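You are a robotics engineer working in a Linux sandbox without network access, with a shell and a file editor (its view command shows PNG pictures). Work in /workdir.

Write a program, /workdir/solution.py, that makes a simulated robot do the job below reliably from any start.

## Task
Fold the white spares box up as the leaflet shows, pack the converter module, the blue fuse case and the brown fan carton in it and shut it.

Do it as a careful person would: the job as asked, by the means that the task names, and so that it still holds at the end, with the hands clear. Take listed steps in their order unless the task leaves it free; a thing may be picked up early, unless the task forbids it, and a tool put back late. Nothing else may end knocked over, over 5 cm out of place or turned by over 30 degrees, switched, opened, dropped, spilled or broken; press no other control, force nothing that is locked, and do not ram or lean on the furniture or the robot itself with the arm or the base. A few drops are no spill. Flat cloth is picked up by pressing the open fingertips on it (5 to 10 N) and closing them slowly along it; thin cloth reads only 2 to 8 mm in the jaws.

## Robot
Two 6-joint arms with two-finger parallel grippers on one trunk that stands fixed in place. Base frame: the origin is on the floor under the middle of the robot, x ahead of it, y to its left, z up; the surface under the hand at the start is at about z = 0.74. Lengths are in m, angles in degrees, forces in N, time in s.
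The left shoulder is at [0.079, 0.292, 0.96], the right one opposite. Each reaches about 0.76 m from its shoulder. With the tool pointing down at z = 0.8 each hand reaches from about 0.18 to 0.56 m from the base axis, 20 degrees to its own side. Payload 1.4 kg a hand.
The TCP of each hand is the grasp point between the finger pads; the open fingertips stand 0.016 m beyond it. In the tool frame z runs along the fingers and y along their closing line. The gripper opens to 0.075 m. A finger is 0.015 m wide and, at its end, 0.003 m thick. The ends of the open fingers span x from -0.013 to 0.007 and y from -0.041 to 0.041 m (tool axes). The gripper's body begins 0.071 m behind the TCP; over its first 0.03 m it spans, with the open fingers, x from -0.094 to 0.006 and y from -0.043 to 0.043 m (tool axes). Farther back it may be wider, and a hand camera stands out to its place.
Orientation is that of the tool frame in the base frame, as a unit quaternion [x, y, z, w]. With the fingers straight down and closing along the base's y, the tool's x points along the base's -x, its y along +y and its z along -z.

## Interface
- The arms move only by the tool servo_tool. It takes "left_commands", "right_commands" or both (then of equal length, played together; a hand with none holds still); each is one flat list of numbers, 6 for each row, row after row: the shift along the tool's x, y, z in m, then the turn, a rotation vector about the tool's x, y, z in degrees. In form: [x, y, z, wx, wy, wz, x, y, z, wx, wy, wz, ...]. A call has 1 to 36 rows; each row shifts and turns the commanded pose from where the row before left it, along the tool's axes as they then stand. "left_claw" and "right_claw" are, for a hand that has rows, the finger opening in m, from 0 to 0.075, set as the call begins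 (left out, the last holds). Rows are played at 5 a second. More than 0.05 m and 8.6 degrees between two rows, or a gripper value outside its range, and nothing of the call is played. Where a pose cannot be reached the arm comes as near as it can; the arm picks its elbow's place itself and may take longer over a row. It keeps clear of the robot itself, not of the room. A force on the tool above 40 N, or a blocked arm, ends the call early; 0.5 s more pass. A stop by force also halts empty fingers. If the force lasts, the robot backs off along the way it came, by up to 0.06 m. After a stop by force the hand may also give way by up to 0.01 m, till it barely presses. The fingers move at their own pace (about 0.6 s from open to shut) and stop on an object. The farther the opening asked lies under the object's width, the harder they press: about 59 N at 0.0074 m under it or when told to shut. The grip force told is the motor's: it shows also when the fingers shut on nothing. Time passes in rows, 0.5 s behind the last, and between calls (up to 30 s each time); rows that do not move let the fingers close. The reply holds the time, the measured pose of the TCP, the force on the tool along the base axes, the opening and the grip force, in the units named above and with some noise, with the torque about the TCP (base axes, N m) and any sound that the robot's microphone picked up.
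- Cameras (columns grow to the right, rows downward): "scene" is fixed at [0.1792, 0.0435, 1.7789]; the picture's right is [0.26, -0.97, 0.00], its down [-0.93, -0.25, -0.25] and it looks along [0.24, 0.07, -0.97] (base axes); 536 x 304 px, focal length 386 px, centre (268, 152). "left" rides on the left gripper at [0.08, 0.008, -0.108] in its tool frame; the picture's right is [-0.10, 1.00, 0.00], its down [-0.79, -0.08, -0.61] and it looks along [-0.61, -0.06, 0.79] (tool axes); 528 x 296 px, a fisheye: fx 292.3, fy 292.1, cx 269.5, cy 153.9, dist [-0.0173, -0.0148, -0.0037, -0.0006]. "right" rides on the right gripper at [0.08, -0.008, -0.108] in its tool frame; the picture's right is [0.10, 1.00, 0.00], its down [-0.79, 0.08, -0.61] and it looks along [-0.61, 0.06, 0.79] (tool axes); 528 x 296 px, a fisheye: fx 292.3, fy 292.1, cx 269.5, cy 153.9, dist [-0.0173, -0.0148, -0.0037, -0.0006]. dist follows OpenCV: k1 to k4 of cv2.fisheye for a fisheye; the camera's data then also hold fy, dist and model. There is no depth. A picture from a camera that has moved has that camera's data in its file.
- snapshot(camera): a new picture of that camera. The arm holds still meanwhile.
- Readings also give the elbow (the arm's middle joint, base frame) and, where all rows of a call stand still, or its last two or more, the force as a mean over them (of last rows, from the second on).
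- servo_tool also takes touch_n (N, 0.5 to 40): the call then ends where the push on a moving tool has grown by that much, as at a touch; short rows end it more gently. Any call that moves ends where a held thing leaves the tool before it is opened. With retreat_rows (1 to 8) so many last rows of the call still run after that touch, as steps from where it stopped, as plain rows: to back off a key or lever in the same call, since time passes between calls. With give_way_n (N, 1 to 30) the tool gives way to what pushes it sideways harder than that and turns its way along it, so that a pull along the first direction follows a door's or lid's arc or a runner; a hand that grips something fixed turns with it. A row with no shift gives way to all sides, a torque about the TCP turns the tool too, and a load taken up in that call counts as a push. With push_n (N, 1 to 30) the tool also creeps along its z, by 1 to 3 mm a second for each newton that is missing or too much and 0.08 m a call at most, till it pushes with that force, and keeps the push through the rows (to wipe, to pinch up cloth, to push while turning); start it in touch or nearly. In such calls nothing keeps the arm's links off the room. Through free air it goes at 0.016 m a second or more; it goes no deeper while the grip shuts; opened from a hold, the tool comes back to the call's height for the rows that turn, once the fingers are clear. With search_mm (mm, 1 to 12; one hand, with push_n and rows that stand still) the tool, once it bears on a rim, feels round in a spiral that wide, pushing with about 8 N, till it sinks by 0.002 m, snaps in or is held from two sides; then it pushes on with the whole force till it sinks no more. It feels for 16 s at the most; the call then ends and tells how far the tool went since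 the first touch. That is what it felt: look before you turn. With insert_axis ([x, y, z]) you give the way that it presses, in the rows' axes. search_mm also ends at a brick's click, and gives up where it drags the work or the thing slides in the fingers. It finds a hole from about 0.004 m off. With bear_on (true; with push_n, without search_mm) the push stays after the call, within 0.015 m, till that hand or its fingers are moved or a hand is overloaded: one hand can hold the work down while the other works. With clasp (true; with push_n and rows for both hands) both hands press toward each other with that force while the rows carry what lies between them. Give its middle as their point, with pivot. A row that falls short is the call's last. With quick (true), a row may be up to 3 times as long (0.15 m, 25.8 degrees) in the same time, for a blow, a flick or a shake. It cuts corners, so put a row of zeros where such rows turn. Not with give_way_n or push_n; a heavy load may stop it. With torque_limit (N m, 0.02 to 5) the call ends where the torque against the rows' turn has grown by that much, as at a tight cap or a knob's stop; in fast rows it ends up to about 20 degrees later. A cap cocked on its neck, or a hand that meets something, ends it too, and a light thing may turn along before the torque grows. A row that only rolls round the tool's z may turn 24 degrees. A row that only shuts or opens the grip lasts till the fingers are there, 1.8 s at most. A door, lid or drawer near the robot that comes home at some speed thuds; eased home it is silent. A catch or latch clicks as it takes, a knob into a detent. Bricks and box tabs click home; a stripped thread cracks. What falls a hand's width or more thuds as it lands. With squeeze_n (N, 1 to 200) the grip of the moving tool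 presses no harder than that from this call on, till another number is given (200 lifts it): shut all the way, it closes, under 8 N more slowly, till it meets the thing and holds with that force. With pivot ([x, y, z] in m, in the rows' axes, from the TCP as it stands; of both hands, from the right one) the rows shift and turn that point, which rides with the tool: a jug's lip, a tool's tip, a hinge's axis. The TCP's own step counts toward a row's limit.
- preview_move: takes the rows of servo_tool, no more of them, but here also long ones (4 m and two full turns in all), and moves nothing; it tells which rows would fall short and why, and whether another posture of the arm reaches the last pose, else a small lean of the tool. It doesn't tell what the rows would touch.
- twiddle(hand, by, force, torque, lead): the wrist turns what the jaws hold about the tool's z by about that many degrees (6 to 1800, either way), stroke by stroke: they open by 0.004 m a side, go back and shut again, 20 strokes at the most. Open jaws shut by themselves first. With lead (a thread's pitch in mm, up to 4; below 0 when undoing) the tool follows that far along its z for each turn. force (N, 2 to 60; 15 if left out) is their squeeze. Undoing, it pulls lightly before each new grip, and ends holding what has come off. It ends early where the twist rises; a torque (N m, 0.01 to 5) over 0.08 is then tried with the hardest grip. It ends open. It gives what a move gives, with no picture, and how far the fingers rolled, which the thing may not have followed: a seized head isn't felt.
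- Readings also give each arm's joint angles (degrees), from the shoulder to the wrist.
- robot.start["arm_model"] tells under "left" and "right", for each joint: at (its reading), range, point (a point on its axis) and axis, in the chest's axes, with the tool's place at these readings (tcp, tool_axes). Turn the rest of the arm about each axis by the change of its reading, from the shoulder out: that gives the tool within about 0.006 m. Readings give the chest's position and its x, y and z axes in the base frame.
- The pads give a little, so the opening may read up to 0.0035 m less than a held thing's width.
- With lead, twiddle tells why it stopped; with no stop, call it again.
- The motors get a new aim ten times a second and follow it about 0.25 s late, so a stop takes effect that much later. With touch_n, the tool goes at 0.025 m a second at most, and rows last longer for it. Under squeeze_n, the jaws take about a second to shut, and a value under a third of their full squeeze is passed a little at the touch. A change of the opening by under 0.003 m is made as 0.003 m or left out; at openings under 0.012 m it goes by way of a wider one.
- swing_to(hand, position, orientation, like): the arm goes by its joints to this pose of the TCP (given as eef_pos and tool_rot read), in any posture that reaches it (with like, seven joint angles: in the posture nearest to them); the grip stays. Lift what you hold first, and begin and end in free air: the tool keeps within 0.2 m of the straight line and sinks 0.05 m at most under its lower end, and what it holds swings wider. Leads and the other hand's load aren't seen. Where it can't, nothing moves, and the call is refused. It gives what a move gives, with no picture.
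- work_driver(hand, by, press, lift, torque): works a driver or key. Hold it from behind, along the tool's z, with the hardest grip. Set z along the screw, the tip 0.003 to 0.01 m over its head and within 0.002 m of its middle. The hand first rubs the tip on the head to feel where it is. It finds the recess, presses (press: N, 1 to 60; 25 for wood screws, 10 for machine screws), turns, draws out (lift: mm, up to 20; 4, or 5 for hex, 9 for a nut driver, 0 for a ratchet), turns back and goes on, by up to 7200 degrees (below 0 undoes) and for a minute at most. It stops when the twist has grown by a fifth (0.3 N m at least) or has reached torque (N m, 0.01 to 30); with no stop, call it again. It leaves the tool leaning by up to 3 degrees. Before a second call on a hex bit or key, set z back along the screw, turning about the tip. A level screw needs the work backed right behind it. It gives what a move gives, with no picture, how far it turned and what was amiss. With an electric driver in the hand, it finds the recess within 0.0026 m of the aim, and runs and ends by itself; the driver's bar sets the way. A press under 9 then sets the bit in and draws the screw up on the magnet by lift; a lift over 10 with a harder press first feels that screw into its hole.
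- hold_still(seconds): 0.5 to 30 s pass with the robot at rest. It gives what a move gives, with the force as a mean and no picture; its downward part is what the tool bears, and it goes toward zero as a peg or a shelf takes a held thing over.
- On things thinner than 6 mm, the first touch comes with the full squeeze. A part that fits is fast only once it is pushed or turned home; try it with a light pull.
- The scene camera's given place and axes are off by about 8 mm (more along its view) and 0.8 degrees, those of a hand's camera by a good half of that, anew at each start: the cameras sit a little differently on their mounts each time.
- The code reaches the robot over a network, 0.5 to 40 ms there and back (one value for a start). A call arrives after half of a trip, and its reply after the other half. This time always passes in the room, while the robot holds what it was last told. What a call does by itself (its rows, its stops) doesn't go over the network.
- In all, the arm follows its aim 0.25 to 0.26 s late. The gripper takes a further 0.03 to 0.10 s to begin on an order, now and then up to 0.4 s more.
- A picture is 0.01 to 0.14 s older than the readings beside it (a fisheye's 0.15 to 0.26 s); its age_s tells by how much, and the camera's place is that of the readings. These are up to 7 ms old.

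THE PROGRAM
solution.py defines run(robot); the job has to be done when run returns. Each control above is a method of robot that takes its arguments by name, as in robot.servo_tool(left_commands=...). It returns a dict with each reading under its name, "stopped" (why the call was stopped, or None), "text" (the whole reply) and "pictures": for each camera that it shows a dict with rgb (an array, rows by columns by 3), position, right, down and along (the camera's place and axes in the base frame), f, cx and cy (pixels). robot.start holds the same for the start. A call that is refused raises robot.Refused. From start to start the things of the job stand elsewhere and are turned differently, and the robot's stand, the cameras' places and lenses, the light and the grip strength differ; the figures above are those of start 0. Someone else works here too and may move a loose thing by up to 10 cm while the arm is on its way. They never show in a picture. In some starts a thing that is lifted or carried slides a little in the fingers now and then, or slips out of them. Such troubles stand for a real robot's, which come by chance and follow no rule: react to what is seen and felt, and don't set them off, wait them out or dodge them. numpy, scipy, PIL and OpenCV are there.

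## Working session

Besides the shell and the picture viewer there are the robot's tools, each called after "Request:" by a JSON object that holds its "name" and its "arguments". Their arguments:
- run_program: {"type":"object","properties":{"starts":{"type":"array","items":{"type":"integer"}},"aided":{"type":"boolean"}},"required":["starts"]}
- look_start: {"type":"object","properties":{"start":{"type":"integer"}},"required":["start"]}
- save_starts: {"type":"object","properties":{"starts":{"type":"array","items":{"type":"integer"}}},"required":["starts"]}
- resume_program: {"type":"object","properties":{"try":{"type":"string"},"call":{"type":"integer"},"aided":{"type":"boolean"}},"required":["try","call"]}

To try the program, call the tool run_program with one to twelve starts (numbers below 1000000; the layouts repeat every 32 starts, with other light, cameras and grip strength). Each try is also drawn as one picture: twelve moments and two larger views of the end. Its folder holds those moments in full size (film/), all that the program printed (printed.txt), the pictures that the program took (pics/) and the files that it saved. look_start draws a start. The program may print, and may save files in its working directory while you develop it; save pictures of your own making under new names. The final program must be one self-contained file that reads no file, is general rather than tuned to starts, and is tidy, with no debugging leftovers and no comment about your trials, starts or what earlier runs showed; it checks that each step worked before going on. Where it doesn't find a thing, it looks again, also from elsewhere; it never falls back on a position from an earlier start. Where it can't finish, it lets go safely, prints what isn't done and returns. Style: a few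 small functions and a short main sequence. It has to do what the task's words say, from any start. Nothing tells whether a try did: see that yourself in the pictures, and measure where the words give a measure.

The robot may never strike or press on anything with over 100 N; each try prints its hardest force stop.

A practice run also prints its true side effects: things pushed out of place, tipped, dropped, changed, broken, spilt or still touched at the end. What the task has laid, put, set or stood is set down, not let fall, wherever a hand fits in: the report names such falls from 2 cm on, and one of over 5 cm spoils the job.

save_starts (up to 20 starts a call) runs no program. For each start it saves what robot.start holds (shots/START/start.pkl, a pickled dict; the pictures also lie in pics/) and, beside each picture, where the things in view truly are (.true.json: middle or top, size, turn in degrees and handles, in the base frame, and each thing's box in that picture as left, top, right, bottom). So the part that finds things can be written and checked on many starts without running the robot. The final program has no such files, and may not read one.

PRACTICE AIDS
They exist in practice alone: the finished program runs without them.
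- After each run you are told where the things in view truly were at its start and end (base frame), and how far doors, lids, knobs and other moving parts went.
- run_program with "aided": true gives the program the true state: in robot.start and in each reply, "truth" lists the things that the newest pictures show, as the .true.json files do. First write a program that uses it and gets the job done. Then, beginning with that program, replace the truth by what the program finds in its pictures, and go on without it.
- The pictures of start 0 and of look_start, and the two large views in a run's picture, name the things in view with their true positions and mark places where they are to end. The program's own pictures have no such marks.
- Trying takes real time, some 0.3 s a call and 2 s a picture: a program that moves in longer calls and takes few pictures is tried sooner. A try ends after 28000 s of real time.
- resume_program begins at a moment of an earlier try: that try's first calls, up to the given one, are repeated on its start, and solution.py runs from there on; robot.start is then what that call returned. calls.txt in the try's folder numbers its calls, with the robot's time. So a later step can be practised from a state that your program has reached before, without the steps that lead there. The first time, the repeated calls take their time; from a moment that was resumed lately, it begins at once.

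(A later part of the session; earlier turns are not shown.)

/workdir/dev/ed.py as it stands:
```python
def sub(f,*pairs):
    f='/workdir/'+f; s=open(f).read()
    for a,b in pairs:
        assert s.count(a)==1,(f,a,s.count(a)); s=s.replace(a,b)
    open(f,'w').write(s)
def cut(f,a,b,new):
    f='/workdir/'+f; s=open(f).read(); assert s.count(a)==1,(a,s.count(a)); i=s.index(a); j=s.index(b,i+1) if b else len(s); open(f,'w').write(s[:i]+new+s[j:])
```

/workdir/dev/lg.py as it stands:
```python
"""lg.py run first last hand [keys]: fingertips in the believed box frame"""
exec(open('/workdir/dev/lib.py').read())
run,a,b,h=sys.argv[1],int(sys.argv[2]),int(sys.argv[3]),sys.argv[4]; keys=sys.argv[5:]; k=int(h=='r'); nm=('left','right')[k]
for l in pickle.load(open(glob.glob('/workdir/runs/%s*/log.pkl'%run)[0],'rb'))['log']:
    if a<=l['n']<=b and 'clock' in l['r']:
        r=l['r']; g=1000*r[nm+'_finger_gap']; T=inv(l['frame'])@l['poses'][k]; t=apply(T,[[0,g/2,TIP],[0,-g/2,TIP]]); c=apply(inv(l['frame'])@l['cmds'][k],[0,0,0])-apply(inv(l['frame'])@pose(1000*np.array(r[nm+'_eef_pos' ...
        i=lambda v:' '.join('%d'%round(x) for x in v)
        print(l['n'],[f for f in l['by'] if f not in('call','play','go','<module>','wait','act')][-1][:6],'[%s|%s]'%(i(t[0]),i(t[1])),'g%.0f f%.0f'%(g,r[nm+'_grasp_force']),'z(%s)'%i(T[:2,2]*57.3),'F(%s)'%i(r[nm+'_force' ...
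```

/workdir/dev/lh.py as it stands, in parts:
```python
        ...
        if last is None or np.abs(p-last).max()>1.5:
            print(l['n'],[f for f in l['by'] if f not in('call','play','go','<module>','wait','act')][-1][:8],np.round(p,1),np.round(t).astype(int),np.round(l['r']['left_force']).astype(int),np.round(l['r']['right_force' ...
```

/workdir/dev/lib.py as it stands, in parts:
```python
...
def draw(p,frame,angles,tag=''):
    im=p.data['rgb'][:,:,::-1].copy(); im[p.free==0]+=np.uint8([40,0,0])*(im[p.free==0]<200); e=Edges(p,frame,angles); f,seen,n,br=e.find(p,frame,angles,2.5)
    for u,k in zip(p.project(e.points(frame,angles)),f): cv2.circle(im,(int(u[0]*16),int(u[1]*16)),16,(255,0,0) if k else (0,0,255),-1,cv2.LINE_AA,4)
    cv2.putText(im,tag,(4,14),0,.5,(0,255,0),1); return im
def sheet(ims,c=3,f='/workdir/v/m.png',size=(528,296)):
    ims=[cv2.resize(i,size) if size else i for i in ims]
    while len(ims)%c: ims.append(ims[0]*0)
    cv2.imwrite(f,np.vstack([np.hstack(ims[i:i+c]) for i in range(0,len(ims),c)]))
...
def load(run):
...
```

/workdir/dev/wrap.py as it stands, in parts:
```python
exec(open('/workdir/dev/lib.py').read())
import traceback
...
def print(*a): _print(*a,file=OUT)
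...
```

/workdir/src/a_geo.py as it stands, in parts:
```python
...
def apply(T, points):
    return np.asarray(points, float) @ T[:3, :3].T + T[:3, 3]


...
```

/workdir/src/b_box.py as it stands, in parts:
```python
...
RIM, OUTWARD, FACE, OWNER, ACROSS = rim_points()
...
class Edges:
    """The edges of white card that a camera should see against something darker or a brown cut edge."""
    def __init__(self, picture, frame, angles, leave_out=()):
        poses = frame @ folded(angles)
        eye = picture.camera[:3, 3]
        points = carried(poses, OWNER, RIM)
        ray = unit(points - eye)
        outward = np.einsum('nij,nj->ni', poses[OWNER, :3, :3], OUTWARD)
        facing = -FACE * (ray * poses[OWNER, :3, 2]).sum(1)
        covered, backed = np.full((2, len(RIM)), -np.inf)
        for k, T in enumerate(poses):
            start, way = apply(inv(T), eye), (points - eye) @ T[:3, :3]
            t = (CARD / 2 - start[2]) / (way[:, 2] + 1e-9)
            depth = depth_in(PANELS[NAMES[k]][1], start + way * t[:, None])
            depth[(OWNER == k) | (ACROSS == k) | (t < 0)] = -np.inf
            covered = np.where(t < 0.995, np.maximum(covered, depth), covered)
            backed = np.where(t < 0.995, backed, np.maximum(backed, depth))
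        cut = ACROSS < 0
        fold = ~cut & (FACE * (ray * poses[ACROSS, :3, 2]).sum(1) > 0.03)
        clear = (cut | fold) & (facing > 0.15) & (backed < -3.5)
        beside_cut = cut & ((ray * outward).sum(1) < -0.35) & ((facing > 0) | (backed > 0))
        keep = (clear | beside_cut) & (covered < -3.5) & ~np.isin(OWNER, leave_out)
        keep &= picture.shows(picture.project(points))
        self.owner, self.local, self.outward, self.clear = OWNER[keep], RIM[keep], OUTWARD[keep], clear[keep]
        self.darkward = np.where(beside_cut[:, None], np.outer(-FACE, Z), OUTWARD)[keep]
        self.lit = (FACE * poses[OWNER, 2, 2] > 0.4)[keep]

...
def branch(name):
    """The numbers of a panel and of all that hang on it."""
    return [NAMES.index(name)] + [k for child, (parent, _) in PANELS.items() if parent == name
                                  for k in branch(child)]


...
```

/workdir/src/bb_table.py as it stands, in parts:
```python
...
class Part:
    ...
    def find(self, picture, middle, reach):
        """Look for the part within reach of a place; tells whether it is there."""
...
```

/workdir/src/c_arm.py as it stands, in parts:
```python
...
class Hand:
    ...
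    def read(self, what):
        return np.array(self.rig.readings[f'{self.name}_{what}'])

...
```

Request:
{"name": "run_program", "arguments": {"starts": [0,6,7,28,22], "aided": true}}

```text
start 0: the program ran to its end; ended at 2245 s after 1099 calls; force stops 8, the hardest at 40 N; side effects: none; picture: runs/094_start0/film.png
truly, at the start (base frame, m): white spares box middle [0.415, 0.133, 0.741], turned -5.0 degrees; converter module middle [0.571, -0.081, 0.749], turned -130.0 degrees; white spares box inside top [0.415, 0.135, 0.743], turned -5.0 degrees; blue fuse case middle [0.406, -0.308, 0.749], turned -120.0 degrees; brown fan carton middle [0.434, -0.145, 0.749], turned 18.0 degrees; white spares box left side middle [0.287, 0.144, 0.741], turned to 0.0 degrees (shut 90.0, open 0.0); white spares box back wall middle [0.424, 0.241, 0.741], turned to -0.0 degrees (shut 90.0, open 0.0); white spares box left back ear middle [0.297, 0.251, 0.741], turned to 0.0 degrees (shut 90.0, open 0.0); white spares box front wall middle [0.406, 0.025, 0.741], turned to -0.0 degrees (shut 90.0, open 0.0); white spares box left front ear middle [0.278, 0.037, 0.741], turned to -0.0 degrees (shut 90.0, open 0.0); white spares box wall top middle [0.403, -0.005, 0.741], turned to -0.0 degrees (shut 90.0, open 0.0); white spares box right side middle [0.543, 0.122, 0.741], turned to 0.0 degrees (shut 90.0, open 0.0); white spares box lid middle [0.433, 0.344, 0.741], turned to 0.0 degrees (shut 90.0, open 0.0); white spares box left lid wing middle [0.317, 0.357, 0.741], turned to 0.0 degrees (shut 90.0, open 0.0); white spares box right back ear middle [0.552, 0.229, 0.741], turned to 0.0 degrees (shut 90.0, open 0.0); white spares box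 inner wall middle [0.4, -0.034, 0.741], turned to -0.0 degrees (shut 90.0, open 0.0)
truly, at the end (base frame, m): white spares box middle [0.424, 0.022, 0.741], turned -2.0 degrees; converter module middle [0.457, 0.053, 0.752], turned 176.0 degrees; white spares box inside top [0.424, 0.024, 0.743], turned -2.0 degrees; blue fuse case middle [0.406, -0.308, 0.749], turned -120.0 degrees; brown fan carton middle [0.434, -0.145, 0.749], turned 18.0 degrees; white spares box right back ear middle [0.5, 0.1, 0.769], turned to 85.2 degrees (shut 90.0, open 0.0); white spares box right side middle [0.526, 0.018, 0.768], turned to 89.0 degrees (shut 90.0, open 0.0); white spares box back wall middle [0.428, 0.126, 0.756], turned to 32.2 degrees (shut 90.0, open 0.0); white spares box wall top middle [0.421, -0.056, 0.795], turned to 85.4 degrees (shut 90.0, open 0.0); white spares box inner wall middle [0.421, -0.052, 0.769], turned to 93.8 degrees (shut 90.0, open 0.0); white spares box right front ear middle [0.494, -0.059, 0.769], turned to 89.6 degrees (shut 90.0, open 0.0); white spares box left back ear middle [0.355, 0.106, 0.769], turned to 84.2 degrees (shut 90.0, open 0.0); white spares box front wall middle [0.421, -0.06, 0.768], turned to 89.5 degrees (shut 90.0, open 0.0); white spares box left side middle [0.322, 0.026, 0.768], turned to 89.0 degrees (shut 90.0, open 0.0); white spares box right lid wing middle [0.527, 0.199, 0.832], turned to 92.9 degrees (shut 90.0, open 0.0); white spares box lid middle [0.432, 0.212, 0.813], turned to 1.9 degrees (shut 90.0, open 0.0)
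truly, parts that move: white spares box left side turns from 90 (shut) to 0 (open) degrees: 0 at the start, 0 to 137.2 on the way, 89 at the end; white spares box back wall turns from 90 (shut) to 0 (open) degrees: -0 at the start, -1.6 to 76.5 on the way, 32.2 at the end; white spares box left back ear turns from 90 (shut) to 0 (open) degrees: 0 at the start, -5.3 to 141.1 on the way, 84.2 at the end; white spares box front wall turns from 90 (shut) to 0 (open) degrees: -0 at the start, -1.8 to 92.1 on the way, 89.5 at the end; white spares box left front ear turns from 90 (shut) to 0 (open) degrees: -0 at the start, -5.3 to 140.2 on the way, 89.6 at the end; white spares box wall top turns from 90 (shut) to 0 (open) degrees: -0 at the start, -0.1 to 97.3 on the way, 85.4 at the end; white spares box right side turns from 90 (shut) to 0 (open) degrees: 0 at the start, 0 to 138.4 on the way, 89 at the end; white spares box lid turns from 90 (shut) to 0 (open) degrees: 0 at the start, -0.5 to 14 on the way, 1.9 at the end

start 6: the program ran to its end; ended at 1010 s after 504 calls; force stops 6, the hardest at 40 N; side effects: none; picture: runs/094_start6/film.png
truly, at the start (base frame, m): white spares box middle [0.381, 0.34, 0.741], turned -29.0 degrees; converter module middle [0.519, -0.032, 0.749], turned -93.0 degrees; white spares box inside top [0.382, 0.342, 0.743], turned -29.0 degrees; blue fuse case middle [0.361, -0.171, 0.749], turned -147.0 degrees; brown fan carton middle [0.375, -0.019, 0.749], turned -35.0 degrees; white spares box front wall middle [0.329, 0.245, 0.741], turned to -0.0 degrees (shut 90.0, open 0.0); white spares box wall top middle [0.315, 0.219, 0.741], turned to -0.0 degrees (shut 90.0, open 0.0); white spares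 box inner wall middle [0.301, 0.193, 0.741], turned to -0.0 degrees (shut 90.0, open 0.0); white spares box left front ear middle [0.217, 0.307, 0.741], turned to -0.0 degrees (shut 90.0, open 0.0); white spares box right front ear middle [0.442, 0.185, 0.741], turned to -0.0 degrees (shut 90.0, open 0.0); white spares box left side middle [0.269, 0.402, 0.741], turned to 0.0 degrees (shut 90.0, open 0.0); white spares box right side middle [0.494, 0.279, 0.741], turned to 0.0 degrees (shut 90.0, open 0.0); white spares box back wall middle [0.433, 0.435, 0.741], turned to -0.0 degrees (shut 90.0, open 0.0); white spares box left back ear middle [0.32, 0.496, 0.741], turned to 0.0 degrees (shut 90.0, open 0.0); white spares box right back ear middle [0.545, 0.374, 0.741], turned to 0.0 degrees (shut 90.0, open 0.0); leaflet middle [0.684, 0.256, 0.873], turned -101.0 degrees
truly, at the end (base frame, m): white spares box middle [0.412, 0.259, 0.741], turned 5.0 degrees; converter module middle [0.567, -0.179, 0.749], turned -93.0 degrees; white spares box inside top [0.412, 0.261, 0.743], turned 5.0 degrees; blue fuse case middle [0.361, -0.171, 0.749], turned -147.0 degrees; brown fan carton middle [0.462, -0.137, 0.749], turned -35.0 degrees; white spares box left front ear middle [0.316, 0.143, 0.768], turned to -0.5 degrees (shut 90.0, open 0.0); white spares box left side middle [0.307, 0.25, 0.768], turned to 81.0 degrees (shut 90.0, open 0.0); white spares box front wall middle [0.422, 0.151, 0.742], turned to 0.0 degrees (shut 90.0, open 0.0); white spares box wall top middle [0.424, 0.122, 0.742], turned to -0.0 degrees (shut 90.0, open 0.0); white spares box inner wall middle [0.427, 0.092, 0.742], turned to -0.0 degrees (shut 90.0, open 0.0); white spares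 box left back ear middle [0.298, 0.357, 0.768], turned to -0.5 degrees (shut 90.0, open 0.0); white spares box right front ear middle [0.534, 0.162, 0.766], turned to -0.3 degrees (shut 90.0, open 0.0); white spares box right side middle [0.525, 0.269, 0.766], turned to 65.4 degrees (shut 90.0, open 0.0); white spares box back wall middle [0.403, 0.367, 0.742], turned to 0.0 degrees (shut 90.0, open 0.0); white spares box right back ear middle [0.515, 0.376, 0.766], turned to -0.3 degrees (shut 90.0, open 0.0); white spares box left lid wing middle [0.277, 0.463, 0.742], turned to 0.1 degrees (shut 90.0, open 0.0)
truly, parts that move: white spares box front wall turns from 90 (shut) to 0 (open) degrees: -0 at the start, -0 to 0.7 on the way, 0 at the end; white spares box wall top turns from 90 (shut) to 0 (open) degrees: -0 at the start, -0.1 to -0 on the way, -0 at the end; white spares box inner wall turns from 90 (shut) to 0 (open) degrees: -0 at the start, -0.1 to -0 on the way, -0 at the end; white spares box left front ear turns from 90 (shut) to 0 (open) degrees: -0 at the start, -5.3 to 0.3 on the way, -0.5 at the end; white spares box right front ear turns from 90 (shut) to 0 (open) degrees: -0 at the start, -4.3 to 0.1 on the way, -0.3 at the end; white spares box left side turns from 90 (shut) to 0 (open) degrees: 0 at the start, 0 to 137.2 on the way, 81 at the end; white spares box right side turns from 90 (shut) to 0 (open) degrees: 0 at the start, 0 to 136.9 on the way, 65.4 at the end; white spares box back wall turns from 90 (shut) to 0 (open) degrees: -0 at the start, -0 to 0.2 on the way, 0 at the end

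start 7: the program ran to its end; ended at 1819 s after 986 calls; force stops 2, the hardest at 40 N; side effects: none; picture: runs/094_start7/film.png
truly, at the start (base frame, m): white spares box middle [0.515, 0.206, 0.741], turned 31.0 degrees; converter module middle [0.41, -0.032, 0.749], turned -176.0 degrees; white spares box inside top [0.514, 0.207, 0.743], turned 31.0 degrees; blue fuse case middle [0.692, -0.027, 0.749], turned 38.0 degrees; brown fan carton middle [0.51, -0.074, 0.749], turned -35.0 degrees; white spares box left back ear middle [0.35, 0.233, 0.741], turned to 0.0 degrees (shut 90.0, open 0.0); white spares box left side middle [0.404, 0.14, 0.741], turned to 0.0 degrees (shut 90.0, open 0.0); white spares box left lid wing middle [0.304, 0.33, 0.741], turned to 0.0 degrees (shut 90.0, open 0.0); white spares box back wall middle [0.459, 0.299, 0.741], turned to -0.0 degrees (shut 90.0, open 0.0); white spares box lid middle [0.407, 0.387, 0.741], turned to -0.0 degrees (shut 90.0, open 0.0); white spares box left front ear middle [0.46, 0.048, 0.741], turned to -0.0 degrees (shut 90.0, open 0.0); white spares box front wall middle [0.57, 0.113, 0.741], turned to -0.0 degrees (shut 90.0, open 0.0); white spares box lid flap middle [0.356, 0.472, 0.741], turned to 0.0 degrees (shut 90.0, open 0.0); white spares box right back ear middle [0.57, 0.364, 0.741], turned to 0.0 degrees (shut 90.0, open 0.0); white spares box wall top middle [0.585, 0.087, 0.741], turned to -0.0 degrees (shut 90.0, open 0.0); white spares box right lid wing middle [0.506, 0.45, 0.741], turned to 0.0 degrees (shut 90.0, open 0.0)
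truly, at the end (base frame, m): white spares box middle [0.448, 0.17, 0.741], turned 11.0 degrees; converter module middle [0.407, -0.105, 0.749], turned -176.0 degrees; white spares box inside top [0.448, 0.172, 0.743], turned 11.0 degrees; blue fuse case middle [0.562, -0.203, 0.749], turned 38.0 degrees; brown fan carton middle [0.522, -0.103, 0.749], turned -34.0 degrees; white spares box left back ear middle [0.362, 0.238, 0.768], turned to 82.9 degrees (shut 90.0, open 0.0); white spares box left side middle [0.348, 0.152, 0.768], turned to 89.2 degrees (shut 90.0, open 0.0); white spares box back wall middle [0.428, 0.277, 0.741], turned to 0.0 degrees (shut 90.0, open 0.0); white spares box left lid wing middle [0.293, 0.36, 0.741], turned to -0.0 degrees (shut 90.0, open 0.0); white spares box wall top middle [0.462, 0.093, 0.795], turned to 89.8 degrees (shut 90.0, open 0.0); white spares box inner wall middle [0.462, 0.097, 0.768], turned to 89.5 degrees (shut 90.0, open 0.0); white spares box front wall middle [0.463, 0.09, 0.768], turned to 89.5 degrees (shut 90.0, open 0.0); white spares box lid middle [0.41, 0.378, 0.741], turned to -0.0 degrees (shut 90.0, open 0.0); white spares box right side middle [0.548, 0.189, 0.768], turned to 89.2 degrees (shut 90.0, open 0.0); white spares box right lid wing middle [0.502, 0.399, 0.762], turned to 96.9 degrees (shut 90.0, open 0.0); white spares box lid flap middle [0.392, 0.475, 0.742], turned to 0.4 degrees (shut 90.0, open 0.0)
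truly, parts that move: white spares box left back ear turns from 90 (shut) to 0 (open) degrees: 0 at the start, -5.5 to 141 on the way, 82.9 at the end; white spares box left side turns from 90 (shut) to 0 (open) degrees: 0 at the start, 0 to 137.3 on the way, 89.2 at the end; white spares box left lid wing turns from 90 (shut) to 0 (open) degrees: 0 at the start, 0 to 0 on the way, -0 at the end; white spares box back wall turns from 90 (shut) to 0 (open) degrees: -0 at the start, -1.4 to 0.5 on the way, 0 at the end; white spares box lid turns from 90 (shut) to 0 (open) degrees: -0 at the start, -0.3 to 0.1 on the way, -0 at the end; white spares box left front ear turns from 90 (shut) to 0 (open) degrees: -0 at the start, -5.5 to 141.6 on the way, 89.6 at the end; white spares box front wall turns from 90 (shut) to 0 (open) degrees: -0 at the start, -1.9 to 89.9 on the way, 89.5 at the end; white spares box lid flap turns from 90 (shut) to 0 (open) degrees: 0 at the start, 0 to 0.4 on the way, 0.4 at the end

start 28: the program ran to its end; ended at 3026 s after 1511 calls; force stops 3, the hardest at 40 N; side effects: none; picture: runs/094_start28/film.png
truly, at the start (base frame, m): white spares box middle [0.388, 0.283, 0.741], turned -4.0 degrees; converter module middle [0.345, -0.077, 0.749], turned 110.0 degrees; white spares box inside top [0.388, 0.285, 0.743], turned -4.0 degrees; blue fuse case middle [0.237, -0.015, 0.749], turned -107.0 degrees; brown fan carton middle [0.449, -0.06, 0.749], turned 58.0 degrees; white spares box front wall middle [0.381, 0.175, 0.741], turned to -0.0 degrees (shut 90.0, open 0.0); white spares box left side middle [0.26, 0.292, 0.741], turned to 0.0 degrees (shut 90.0, open 0.0); white spares box back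 wall middle [0.395, 0.391, 0.741], turned to -0.0 degrees (shut 90.0, open 0.0); white spares box wall top middle [0.379, 0.145, 0.741], turned to -0.0 degrees (shut 90.0, open 0.0); white spares box left front ear middle [0.253, 0.184, 0.741], turned to -0.0 degrees (shut 90.0, open 0.0); white spares box right side middle [0.516, 0.275, 0.741], turned to 0.0 degrees (shut 90.0, open 0.0); white spares box inner wall middle [0.377, 0.116, 0.741], turned to -0.0 degrees (shut 90.0, open 0.0); white spares box left back ear middle [0.267, 0.399, 0.741], turned to 0.0 degrees (shut 90.0, open 0.0); white spares box right front ear middle [0.509, 0.168, 0.741], turned to -0.0 degrees (shut 90.0, open 0.0); white spares box right back ear middle [0.523, 0.382, 0.741], turned to 0.0 degrees (shut 90.0, open 0.0); white spares box lid middle [0.402, 0.494, 0.741], turned to 0.0 degrees (shut 90.0, open 0.0)
truly, at the end (base frame, m): white spares box middle [0.426, 0.037, 0.741], turned -1.0 degrees; converter module middle [0.477, 0.035, 0.752], turned -5.0 degrees; white spares box inside top [0.426, 0.039, 0.743], turned -1.0 degrees; blue fuse case middle [0.394, -0.244, 0.749], turned -107.0 degrees; brown fan carton middle [0.464, -0.14, 0.749], turned 61.0 degrees; white spares box inner wall middle [0.423, -0.082, 0.784], turned to 59.9 degrees (shut 90.0, open 0.0); white spares box front wall middle [0.424, -0.07, 0.749], turned to 17.2 degrees (shut 90.0, open 0.0); white spares box left front ear middle [0.346, -0.045, 0.773], turned to 80.9 degrees (shut 90.0, open 0.0); white spares box wall top middle [0.423, -0.097, 0.76], turned to 51.0 degrees (shut 90.0, open 0.0); white spares box right front ear middle [0.512, -0.053, 0.777], turned to 70.0 degrees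 (shut 90.0, open 0.0); white spares box left side middle [0.319, 0.039, 0.768], turned to 79.4 degrees (shut 90.0, open 0.0); white spares box right side middle [0.538, 0.035, 0.766], turned to 65.2 degrees (shut 90.0, open 0.0); white spares box right back ear middle [0.513, 0.116, 0.778], turned to 84.5 degrees (shut 90.0, open 0.0); white spares box left back ear middle [0.349, 0.119, 0.773], turned to 84.3 degrees (shut 90.0, open 0.0); white spares box back wall middle [0.427, 0.14, 0.757], turned to 35.9 degrees (shut 90.0, open 0.0); white spares box lid middle [0.429, 0.224, 0.817], turned to -0.2 degrees (shut 90.0, open 0.0)
truly, parts that move: white spares box front wall turns from 90 (shut) to 0 (open) degrees: -0 at the start, -2 to 91.9 on the way, 17.2 at the end; white spares box left side turns from 90 (shut) to 0 (open) degrees: 0 at the start, 0 to 136.7 on the way, 79.4 at the end; white spares box back wall turns from 90 (shut) to 0 (open) degrees: -0 at the start, -1.2 to 82.1 on the way, 35.9 at the end; white spares box wall top turns from 90 (shut) to 0 (open) degrees: -0 at the start, -0.1 to 96.9 on the way, 51 at the end; white spares box left front ear turns from 90 (shut) to 0 (open) degrees: -0 at the start, -4.3 to 140.3 on the way, 80.9 at the end; white spares box right side turns from 90 (shut) to 0 (open) degrees: 0 at the start, 0 to 138.2 on the way, 65.2 at the end; white spares box inner wall turns from 90 (shut) to 0 (open) degrees: -0 at the start, -0.1 to 109.8 on the way, 59.9 at the end; white spares box left back ear turns from 90 (shut) to 0 (open) degrees: 0 at the start, -4.3 to 141.6 on the way, 84.3 at the end

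start 22: the program ran to its end; ended at 2317 s after 1138 calls; force stops 2, the hardest at 40 N; side effects: none; picture: runs/094_start22/film.png
truly, at the start (base frame, m): white spares box middle [0.504, 0.164, 0.741], turned -172.0 degrees; converter module middle [0.584, -0.33, 0.749], turned -4.0 degrees; white spares box inside top [0.504, 0.163, 0.743], turned -172.0 degrees; blue fuse case middle [0.383, -0.219, 0.749], turned 83.0 degrees; brown fan carton middle [0.595, -0.24, 0.749], turned 97.0 degrees; white spares box right back ear middle [0.391, 0.041, 0.741], turned to 0.0 degrees (shut 90.0, open 0.0); white spares box right side middle [0.377, 0.147, 0.741], turned to 0.0 degrees (shut 90.0, open 0.0); white spares box right lid wing middle [0.415, -0.064, 0.741], turned to 0.0 degrees (shut 90.0, open 0.0); white spares box right front ear middle [0.363, 0.254, 0.741], turned to -0.0 degrees (shut 90.0, open 0.0); white spares box back wall middle [0.518, 0.057, 0.741], turned to -0.0 degrees (shut 90.0, open 0.0); white spares box lid middle [0.531, -0.045, 0.741], turned to 0.0 degrees (shut 90.0, open 0.0); white spares box front wall middle [0.489, 0.272, 0.741], turned to -0.0 degrees (shut 90.0, open 0.0); white spares box lid flap middle [0.544, -0.143, 0.741], turned to 0.0 degrees (shut 90.0, open 0.0); white spares box wall top middle [0.486, 0.301, 0.741], turned to -0.0 degrees (shut 90.0, open 0.0); white spares box inner wall middle [0.482, 0.33, 0.741], turned to -0.0 degrees (shut 90.0, open 0.0); white spares box left back ear middle [0.645, 0.074, 0.741], turned to 0.0 degrees (shut 90.0, open 0.0)
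truly, at the end (base frame, m): white spares box middle [0.41, 0.034, 0.741], turned 3.0 degrees; converter module middle [0.445, 0.066, 0.752], turned 2.0 degrees; white spares box inside top [0.41, 0.036, 0.743], turned 3.0 degrees; blue fuse case middle [0.383, -0.219, 0.749], turned 83.0 degrees; brown fan carton middle [0.595, -0.24, 0.749], turned 97.0 degrees; white spares box wall top middle [0.415, -0.044, 0.795], turned to 89.3 degrees (shut 90.0, open 0.0); white spares box front wall middle [0.415, -0.047, 0.768], turned to 89.5 degrees (shut 90.0, open 0.0); white spares box inner wall middle [0.415, -0.04, 0.769], turned to 90.0 degrees (shut 90.0, open 0.0); white spares box right front ear middle [0.487, -0.04, 0.768], turned to 89.6 degrees (shut 90.0, open 0.0); white spares box lid flap middle [0.396, 0.279, 0.882], turned to 62.3 degrees (shut 90.0, open 0.0); white spares box left side middle [0.309, 0.028, 0.768], turned to 89.2 degrees (shut 90.0, open 0.0); white spares box right side middle [0.512, 0.04, 0.768], turned to 89.2 degrees (shut 90.0, open 0.0); white spares box left lid wing middle [0.305, 0.207, 0.832], turned to 96.7 degrees (shut 90.0, open 0.0); white spares box lid middle [0.399, 0.223, 0.813], turned to 9.7 degrees (shut 90.0, open 0.0); white spares box left back ear middle [0.333, 0.111, 0.768], turned to 84.5 degrees (shut 90.0, open 0.0); white spares box right back ear middle [0.478, 0.119, 0.768], turned to 84.7 degrees (shut 90.0, open 0.0)
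truly, parts that move: white spares box right back ear turns from 90 (shut) to 0 (open) degrees: 0 at the start, -11.6 to 141.8 on the way, 84.7 at the end; white spares box right side turns from 90 (shut) to 0 (open) degrees: 0 at the start, 0 to 140.3 on the way, 89.2 at the end; white spares box right lid wing turns from 90 (shut) to 0 (open) degrees: 0 at the start, 0 to 163.3 on the way, 91.4 at the end; white spares box right front ear turns from 90 (shut) to 0 (open) degrees: -0 at the start, -11.6 to 141.5 on the way, 89.6 at the end; white spares box back wall turns from 90 (shut) to 0 (open) degrees: -0 at the start, -1.4 to 67.7 on the way, 28.1 at the end; white spares box lid turns from 90 (shut) to 0 (open) degrees: 0 at the start, -1.7 to 27.1 on the way, 9.7 at the end; white spares box front wall turns from 90 (shut) to 0 (open) degrees: -0 at the start, -1.2 to 89.9 on the way, 89.5 at the end; white spares box lid flap turns from 90 (shut) to 0 (open) degrees: 0 at the start, -0.3 to 149.9 on the way, 62.3 at the end
```

```bash
cd /workdir; python3 dev/sm.py 094
```

```text
094_start0 
 #29 survey t=65 S S Dco 
 #67 make_room t=123 S sR:11 102!F40(ratchet) 15 20 140!F40(ratchet) 27 32 176!F40(ratchet) 33 195!F40(ratchet) 33 73 246MISS 82 T S sL:16 294!F40(fold_up,ratchet) 28 314!F40(ratchet) 31 35 73 82 
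 #382 fold_sides t=771 S ebR:85 efR:84 ebL:84 451!reach(fold_ear) 452!blk() efL:60 84 
 #477 fold_ears t=1082 S S iw:8/4@511 
 #596 crease_top t=1247 
 #640 raise_front t=1309 671!left(follow) 
 #673 roll_over t=1337 
 #682 pinch_home t=1372 
 #690 front_stands=True t=1385 697 HEARD click, click 
 #699 press_roll=True t=1409 
 #701 front_stands=True t=1412 
 #701 fold_front t=1412 S T S S wR:14 762!F40(fold_up,ratchet) 21 780!F40(ratchet) 28 35 75 98 S wL:19 26 32 73 94 fl:19 31 74 90 
 #1028 crease_lid t=2098 bw:26/32@1051 
 #1051 raise_lid t=2164 TROUBLE the converter module can't be picked up
094_start22 
 #28 survey t=57 S T T S T T T T S T T S T S T S T S T S 
 #233 make_room t=406 sR:14 260!F40(ratchet) 24 30 35 317!F40(ratchet) 74 110/83@349 S S sL:15 27 37 73 82 
 #460 fold_sides t=896 S ebR:85 efR:84 ebL:84 526!reach(fold_ear) efL:62 84 547!reach(park,travel) 
 #555 fold_ears t=1208 S S iw:9/4@589 
 #673 crease_top t=1373 
 #715 raise_front t=1432 745!left(follow) 747!left(follow) 
 #748 roll_over t=1462 749!left(pinch_home) 
 #758 pinch_home t=1498 
 #766 front_stands=True t=1511 773 HEARD click, click 
 #775 press_roll=True t=1535 
 #777 front_stands=True t=1538 
 #777 fold_front t=1538 S T S wR:18 28 36 75 98 S wL:16 31 72 97 S fl:21 31 74 98/90@1068 
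 #1068 crease_lid t=2160 bw:28 
 #1089 raise_lid t=2225 TROUBLE the blue fuse case can't be picked up
094_start28 
 #29 survey t=60 S T Dco Dbl Dbr 
 #85 make_room t=151 sR:10 113!F40(ratchet) 18 25 S 158!F40(ratchet) 30 42 74 S 228!blk(overfold) 107/80@238 T S S 105/69@281 sL:18 sR:104/69@298 sL:24 310!F40(fold_up,ratchet) sR:101/69@317 sL:30 sR:97/69@334 sL:34 sR:86/69@352 sL:73 81 
 #377 fold_sides t=747 S S ebR:85 efR:85 ebL:84 efL:84 
 #466 fold_ears t=1016 S S iw:7 
 #589 crease_top t=1184 
 #635 raise_front t=1246 
 #671 roll_over t=1276 
 #680 pinch_home t=1311 
 #684 front_stands=True t=1320 
 #714 press_roll=False t=1390 
 #746 pinch_home t=1450 750MISS 
 #752 front_stands=True t=1464 
 #786 press_roll=False t=1536 
 #826 pinch_home t=1605 830MISS 
 #832 front_stands=True t=1619 
 #862 press_roll=False t=1687 877MISS 
 #904 pinch_home t=1763 908MISS 
 #910 front_stands=True t=1778 
 #937 press_roll=False t=1844 939MISS 
 #941 front_stands=True t=1853 
 #941 fold_front t=1853 S S S T S 983MISS 985MISS T S S sR:90/64@1030 efR:90/69@1030 ebR:74/83@1030 wR:0/18@1030 1032MISS 1034MISS 1047!blk(ratchet) 1055MISS 1057MISS 1059MISS fw:90/18@1061 iw:90/60@1061 sR:90/64@1061 1078MISS 1080MISS 1082MISS iw:90/60@1084 sR:90/65@1084 wR:21/35@1084 sR:90/65@1101 efR:90/69@1101 wR:73 1126MISS 1128MISS 1130MISS iw:90/60@1132 sR:90/65@1132 ebR:93/83@1132 wR:102/98@1132 S S 1153MISS 1157MISS iw:90/60@1170 sR:90/65@1170 ebR:95/83@1170 wL:35/17@1170 1187MISS sR:90/65@1189 efR:90/69@1189 ebR:98/83@1189 wL:33/25@1189 1191MISS 1195MISS iw:90/60@1210 sR:90/65@1210 ebR:97/83@1210 wL:42/31@1210 1212MISS 1216MISS iw:90/60@1235 sR:90/65@1235 ebR:96/83@1235 wL:72 1237MISS 1241MISS iw:90/60@1265 sR:90/65@1265 ebR:99/83@1265 wL:93 1267MISS 1271MISS 1286MISS 1288MISS fw:90/19@1290 wt:90/51@1290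 iw:90/60@1290 sR:90/65@1290 efR:90/70@1290 1306MISS 1308MISS fw:90/20@1310 wt:90/51@1310 iw:90/60@1310 sR:90/65@1310 efR:90/70@1310 1312MISS 1316MISS 1331MISS 1333MISS fw:90/20@1335 wt:90/51@1335 iw:90/60@1335 sR:90/65@1335 efR:90/70@1335 sL:90/80@1335 1337MISS 1341MISS 1356MISS 1358MISS 1360MISS iw:90/60@1362 fl:84/75@1362 sR:90/65@1362 sL:90/80@1362 
 #1362 crease_lid t=2761 1366MISS 1371MISS fw:90/17@1391 wt:90/51@1391 iw:90/60@1391 bw:21/35@1391 sR:90/65@1391 efR:90/70@1391 sL:90/79@1391 
 #1391 raise_lid t=2843 1406MISS 1408MISS 1412MISS 1420MISS 1422MISS 1426MISS 1474MISS 1476MISS 1493MISS 1495MISS TROUBLE the converter module doesn't get to its place in the box
094_start6 
 #29 survey t=62 S T S T S S Dbr Dco 
 #116 make_room t=204 sR:9 11 162!F40(ratchet) 19 182!F40(ratchet) 27 31 219!F40(ratchet) 32 240!F40(ratchet) 32 260!F40(ratchet) 32 285!F40(ratchet) 43 75 325!blk(overfold) 114/79@335 S T S S 130/65@388 sL:10/15@388 sR:132/65@404 sL:18/22@404 sR:131/65@421 sL:29 sR:132/65@438 sL:40 sR:133/65@457 sL:74 sR:133/65@482 sL:82 
 #482 fold_sides t=972 S S 500MISS 502MISS 504MISS TROUBLE the box is not to be seen
094_start7 
 #28 survey t=58 S T S T S Dco Dbr Dbl 
 #109 make_room t=201 119!F40(fold_up,ratchet) sR:13 21 29 176!F40(ratchet) 36 S 72 110/84@238 S T S sL:18 32 36 73 82 
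 #361 fold_sides t=713 S ebR:84 efR:84 ebL:84 efL:84 
 #441 fold_ears t=975 S S iw:7 
 #562 crease_top t=1142 
 #607 raise_front t=1205 633!left(follow) 636!blk(follow) 638!blk(follow) 
 #640 roll_over t=1238 
 #649 pinch_home t=1274 
 #657 front_stands=True t=1287 665 HEARD click, click 
 #667 press_roll=True t=1312 
 #669 front_stands=True t=1315 
 #669 fold_front t=1315 S T S wR:20 30 36 70 97 S S T S T S T S T S T S T S T S T S T S T S T S T S T S T S T S T S T S T S T S T S T S T S S
```

```bash
cd /workdir; cat > dev/t_an.py <<'E'
"""t_an.py run:n ...: zoom on the worked crease, fit and evidence"""
exec(open('/workdir/dev/lib.py').read())
ims=[]; LL={}
for a in sys.argv[1:]:
    run,n=a.split(':'); L=LL.setdefault(run,None) or load(run); LL[run]=L; p=[p for p in L['pics'] if p['n']==int(n)][0]; pic=p['pic']; name,lo,hi=p['creases'][0]
    tr=p['truth'].get(ABB[name],{}).get('now'); fr,an=p['fit'][:2]; o=[]
    for x in np.arange(lo,hi+1,5):
        t={**an,name:x}; e=Edges(pic,fr,t); f,_,_,due=e.find(pic,fr,t,2.5); own=np.isin(e.owner,branch(name)); o.append('%d:%d/%d-%d'%(x,f[own].sum(),own.sum(),(due&~f).sum()))
    print(a,name,tr,round(an[name]),*o)
    ims+=[draw(pic,fr,an,a),draw(pic,fr,{**an,name:tr},'true')]
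sheet([i[:,90:440] for i in ims],4,size=(400,338))
E
python3 dev/t_an.py 094_start22:349 094_start28:238 094_start7:238 094_start22:1068
```

```text
094_start22:349 side+ 83.4 110 58:0/43-54 63:0/43-54 68:0/43-11 73:0/43-11 78:0/36-11 83:26/33-11 88:33/33-11 93:6/66-11 98:11/77-11 103:23/88-11 108:23/88-11
094_start28:238 side+ 79.7 107 58:0/45-58 63:1/44-43 68:1/45-13 73:8/35-13 78:35/35-13 83:4/70-13 88:0/70-13 93:25/93-13 98:25/94-13 103:26/94-13 108:25/95-13
094_start7:238 side+ 84.5 110 56:1/44-53 61:0/44-54 66:0/43-10 71:0/43-10 76:0/33-10 81:33/33-10 86:16/65-10 91:0/68-10 96:24/92-10 101:24/91-10 106:24/91-10
094_start22:1068 flap 89.8 98 56:0/33-34 61:0/33-34 66:0/32-1 71:0/32-1 76:0/32-1 81:7/26-1 86:23/26-1 91:0/50-1 96:1/52-1 101:35/88-1 106:28/82-1
```

View /workdir/v/m.png

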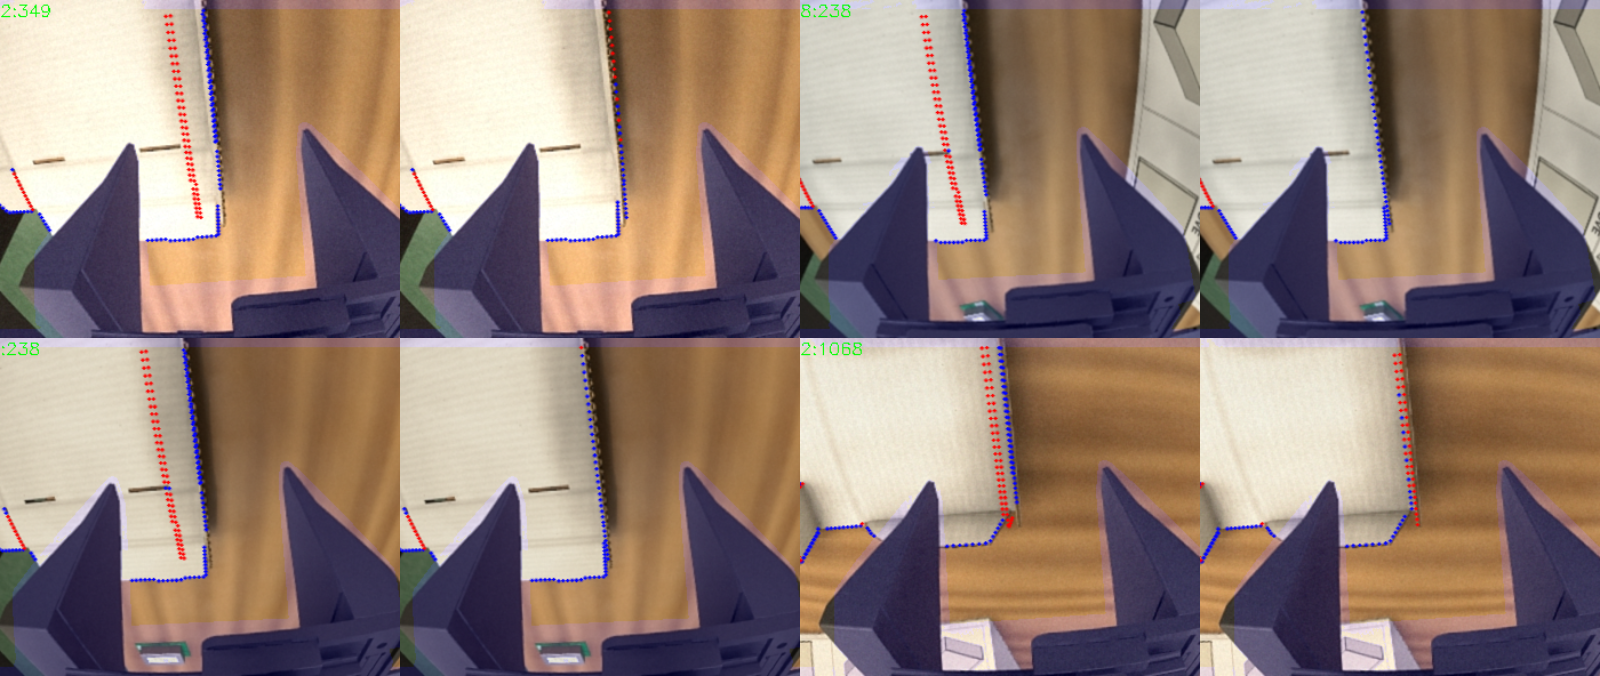

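```bash
cd /workdir; python3 - <<'E'
exec(open('dev/ed.py').read())
sub('src/b_box.py',("self.lit = (FACE * poses[OWNER, 2, 2] > 0.4)[keep]","self.lit = ((FACE * poses[OWNER, 2, 2] > 0.4) | (beside_cut & (facing <= 0)))[keep]"))
E
(python3 dev/t_fb.py 094_start0,094_start6 300 > /tmp/o1 2>&1 &) ; python3 dev/t_fb.py 094_start22,094_start7 300; sleep 3; cat /tmp/o1; python3 dev/lg.py 094_start6 228 243 l sR;python3 dev/lg.py 094_start6 314 331 l sR
```

```text
094_start22 303 r 90 MISS ('sR', 30, 35)
094_start22 349 r 90 MISS ('sR', 74, 83)
094_start22 1068 r 35 d 2 ('fl', 101, 90)
094_start22 1089 r 12 d 0 ('bw', 24, 28) ('lid', 17, 0)
094_start7 211 r 90 MISS ('sR', 35, 72)
094_start7 731 r 90 MISS ('wR', 20, 30)
52 t 89.01091313362122
094_start0 148 r 90 MISS ('sR', 19, 27)
094_start0 246 r 20 MISS ('sR', 73, 82)
094_start0 1051 r 3 d 0 ('bw', 24, 32) ('lid', 18, 0)
094_start6 335 r 90 MISS ('sR', 74, 79)
49 t 79.76395225524902
229 travel [154 -1 89|79 -1 88] g75 f0 z(0 0) F(0 0 0) lag5 sR32 
231 settle [157 -2 45|83 -1 45] g75 f0 z(0 0) F(0 0 1) lag5 sR32 
232 settle [153 0 39|78 0 39] g75 f0 z(0 0) F(2 1 0) lag2 sR32 
233 settle [153 0 39|78 0 39] g75 f0 z(0 0) F(0 1 0) lag2 sR32 
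234 settle [155 0 43|80 0 42] g75 f0 z(0 0) F(1 -1 1) lag1 sR32 
235 follow [157 0 29|82 -1 29] g75 f0 z(0 0) F(-3 1 0) lag4 sR32 
236 follow [154 -1 12|80 -1 12] g75 f0 z(0 0) F(1 0 0) lag5 sR32 
237 ratche [153 0 2|78 0 2] g75 f0 z(0 0) F(1 -1 6) lag11 sR32 
238 ratche [148 1 2|81 0 2] g67 f0 z(0 0) F(2 -1 5) lag12 sR32 
239 ratche [147 0 -2|80 0 -2] g67 f0 z(0 -1) F(-1 -2 22) lag62 sR32 
240 ratche [146 0 4|84 0 3] g62 f0 z(1 0) F(1 1 2) lag69 sR33 STOP
241 ratche [127 -1 30|75 -1 -4] g62 f0 z(32 0) F(-6 0 28) lag111 sR58 
242 ratche [127 -1 30|76 -1 -4] g62 f0 z(32 0) F(-4 -1 25) lag111 sR58 
243 ratche [140 0 43|82 0 2] g71 f0 z(33 1) F(-6 -2 17) lag53 sR32 
314 follow [130 0 38|55 -1 38] g75 f0 z(0 0) F(-2 1 0) lag5 sR75 
315 follow [130 1 22|55 1 23] g75 f0 z(0 0) F(-1 -1 0) lag4 sR75 
316 follow [131 0 10|56 -1 10] g75 f0 z(0 0) F(-1 0 0) lag5 sR75 
317 overfo [128 -1 2|53 -1 2] g75 f0 z(0 0) F(4 -2 5) lag11 sR75 
318 overfo [127 -3 3|52 -3 -2] g75 f0 z(4 -1) F(2 0 21) lag60 sR75 
319 overfo [105 -2 3|52 -3 -2] g54 f0 z(5 -1) F(2 -1 22) lag66 sR87 
320 overfo [98 -1 13|47 -1 -2] g54 f0 z(16 -1) F(1 -1 22) lag89 sR97 
321 overfo [88 -3 19|45 -3 -3] g48 f0 z(26 -1) F(1 0 21) lag112 sR110 
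322 overfo [81 -3 15|45 -3 -3] g40 f0 z(26 -1) F(1 0 21) lag113 sR121 
323 overfo [76 -3 13|46 -3 -2] g33 f0 z(26 -2) F(0 0 18) lag114 sR134 
324 overfo [75 -3 12|48 -3 -2] g30 f4 z(26 -2) F(1 0 18) lag116 sR137 
325 overfo [93 -2 25|71 -2 12] g26 f1 z(30 -1) F(0 0 2) lag140 sR110 STOP
326 overfo [91 -3 24|69 -3 10] g26 f1 z(29 -1) F(0 1 1) lag3 sR112 
327 overfo [87 -5 18|56 -5 1] g35 f0 z(27 -2) F(1 1 13) lag75 sR108 
328 overfo [99 -6 24|55 -6 0] g50 f0 z(27 -1) F(3 1 12) lag73 sR92 
329 overfo [114 -4 20|56 -3 0] g61 f0 z(19 -1) F(2 0 14) lag59 sR79 
330 overfo [133 -4 6|59 -3 -2] g75 f0 z(6 0) F(1 0 16) lag40 sR79 
331 overfo [112 3 45|37 4 51] g75 f0 z(-5 0) F(0 -1 -1) lag25 sR79 
```

```bash
cd /workdir; grep -h "STOP" runs/094_start6/out.txt | cut -c1-60 | head -4; awk '$1>=660 && $1<=860' runs/094_start7/out.txt | grep "slide\|turn\|see" | head -20; grep table runs/094*/out.txt; tail -2 runs/094_start7/out.txt; python3 - <<'E'
exec(open('/workdir/dev/lib.py').read())
for run,a,b in(('094_start6',335,390),('094_start28',238,282)):
  last=None
  for l in pickle.load(open(glob.glob('/workdir/runs/%s*/log.pkl'%run)[0],'rb'))['log']:
    if a<=l['n']<=b and 'sR' in l['ang']:
        if last and abs(l['ang']['sR']-last)>2:
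            T=inv(l['frame'])@l['poses'][0]; print(l['n'],l['by'][-5:-2],l['ang']['sR'],apply(T,FINGERTIP),T[:3,0],T[:3,2])
        last=l['ang']['sR']
E
```

```text
162 STOP stopped in row 7 (left hand): the force on the tool
182 STOP stopped in row 7 (left hand): the force on the tool
219 STOP stopped in row 5 (left hand): the force on the tool
240 STOP stopped in row 3 (left hand): the force on the tool
669 slide [406. 186.  -1.] [385  50]
687 turn [393.  92.  -4.] 4 True [391.  92.  -0.]
689 slide [386.  85.   1.] [385  50]
714 l see [(105, 0.99)] [390  61   0] e[-4 -8  1 -1] wR 19/20
731 l see [(133, 0.98)] [382  56   1] e[-5 -8  0 -1] wR 31/30
748 l see [(134, 0.98)] [379  53   3] e[-5 -7  0 -1] wR 37/36
765 l see [(105, 0.99)] [380  53   3] e[-4 -6  1 -1] wR 70/70
794 l see [(134, 0.83)] [379  53   3] e[-5 -6  0 -1] wR 97/97
794 slide [379.  53.   3.] [415  50]
803 slide [407.  48.   5.] [455. 190.]
811 turn [446. 164.  10.] -10 False [446. 164.  10.]
811 slide [446. 164.  10.] [446. 164.]
819 turn [446. 163.  10.] -10 False [446. 163.  10.]
819 slide [446. 163.  10.] [446. 163.]
827 turn [446. 163.  10.] -10 False [446. 163.  10.]
827 slide [446. 163.  10.] [446. 163.]
835 turn [446. 163.  10.] -10 False [446. 163.  10.]
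835 slide [446. 163.  10.] [446. 163.]
842 turn [446. 163.  10.] -10 False [446. 163.  10.]
842 slide [446. 163.  10.] [446. 163.]
runs/094_start0/out.txt:table 215.0 600.0
runs/094_start22/out.txt:table 275.0 675.0
runs/094_start28/out.txt:table 175.0 580.0
runs/094_start6/out.txt:table 165.0 555.0
runs/094_start7/out.txt:table 325.0 735.0
978 slide [446. 163.  10.] [446. 163.]
TROUBLE the box doesn't slide to where it can be worked
359 ['slide_box', 'stroke', 'go'] 67.4 [114.5   4.    1.1] [-1.   0.2  0.1] [-0.1  0.  -1. ]
360 ['slide_box', 'stroke', 'go'] 65.2 [129.1   3.6   1.4] [-1.   0.2  0. ] [-0. -0. -1.]
252 ['slide_box', 'stroke', 'go'] 73.5 [82.5 -1.7  3.6] [-1.   0.1  0.1] [-0.1  0.  -1. ]
253 ['slide_box', 'stroke', 'go'] 69.5 [104.9  -2.7   3.8] [-1.   0.1  0.1] [-0.1  0.  -1. ]
```

```bash
cd /workdir; cat > /tmp/a.py <<'E'
exec(open('/workdir/dev/lib.py').read())
ims=[]
for run,a,b in(('094_start0',1052,1099),('094_start22',1110,1138)):
  L=load(run); o=[]
  for l in L['log']:
    if a<=l['n']<=b:
        f=[f for f in l['by'] if f not in('call','play','go','<module>','wait','act')]
        if 'clock' in l['r']:
            if f[-1] in('pick_up','put_in','lift'): o.append('%d %s g%.0f f%.0f %s'%(l['n'],f[-1][:4],1000*l['r']['right_finger_gap'],l['r']['right_grasp_force'],np.round(apply(l['poses'][1],FINGERTIP)-[0,0,740]).astype(int)))
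        else: o.append('%dP(%s)'%(l['n'],f[-2][:5]))
  print(run,*o)
  for p in [p for p in L['pics'] if a<=p['n']<=b][-6:]:
      im=p['data']['rgb'][:,:,::-1].copy(); cv2.putText(im,str(p['n']),(4,14),0,.5,(0,255,0),1); ims.append(im)
sheet([ims[i] for i in(2,3,4,5,10,11)],3)
E
python3 /tmp/a.py
```

```text
094_start0 1053P(found) 1055P(pick_) 1058 pick g64 f0 [554 -97  14] 1059 pick g33 f21 [552 -97   8] 1060 pick g33 f21 [549 -98  31] 1062P(look) 1070 put_ g33 f21 [457  47  12] 1071 put_ g44 f0 [458  46  12] 1072 lift g44 f0 [458  45  95] 1074P(found) 1075P(look) 1077P(found) 1079P(pick_) 1081P(found) 1083P(pick_) 1085P(found) 1087P(pick_) 1089P(found) 1091P(pick_) 1093P(found) 1095P(pick_) 1097P(found) 1099P(pick_)
094_start22 1110 put_ g44 f0 [458  64  12] 1111 lift g44 f0 [457  63  96] 1113P(found) 1114P(look) 1116P(found) 1118P(pick_) 1120P(found) 1122P(pick_) 1124P(found) 1126P(pick_) 1128P(found) 1130P(pick_) 1132P(found) 1134P(pick_) 1136P(found) 1138P(pick_)
```

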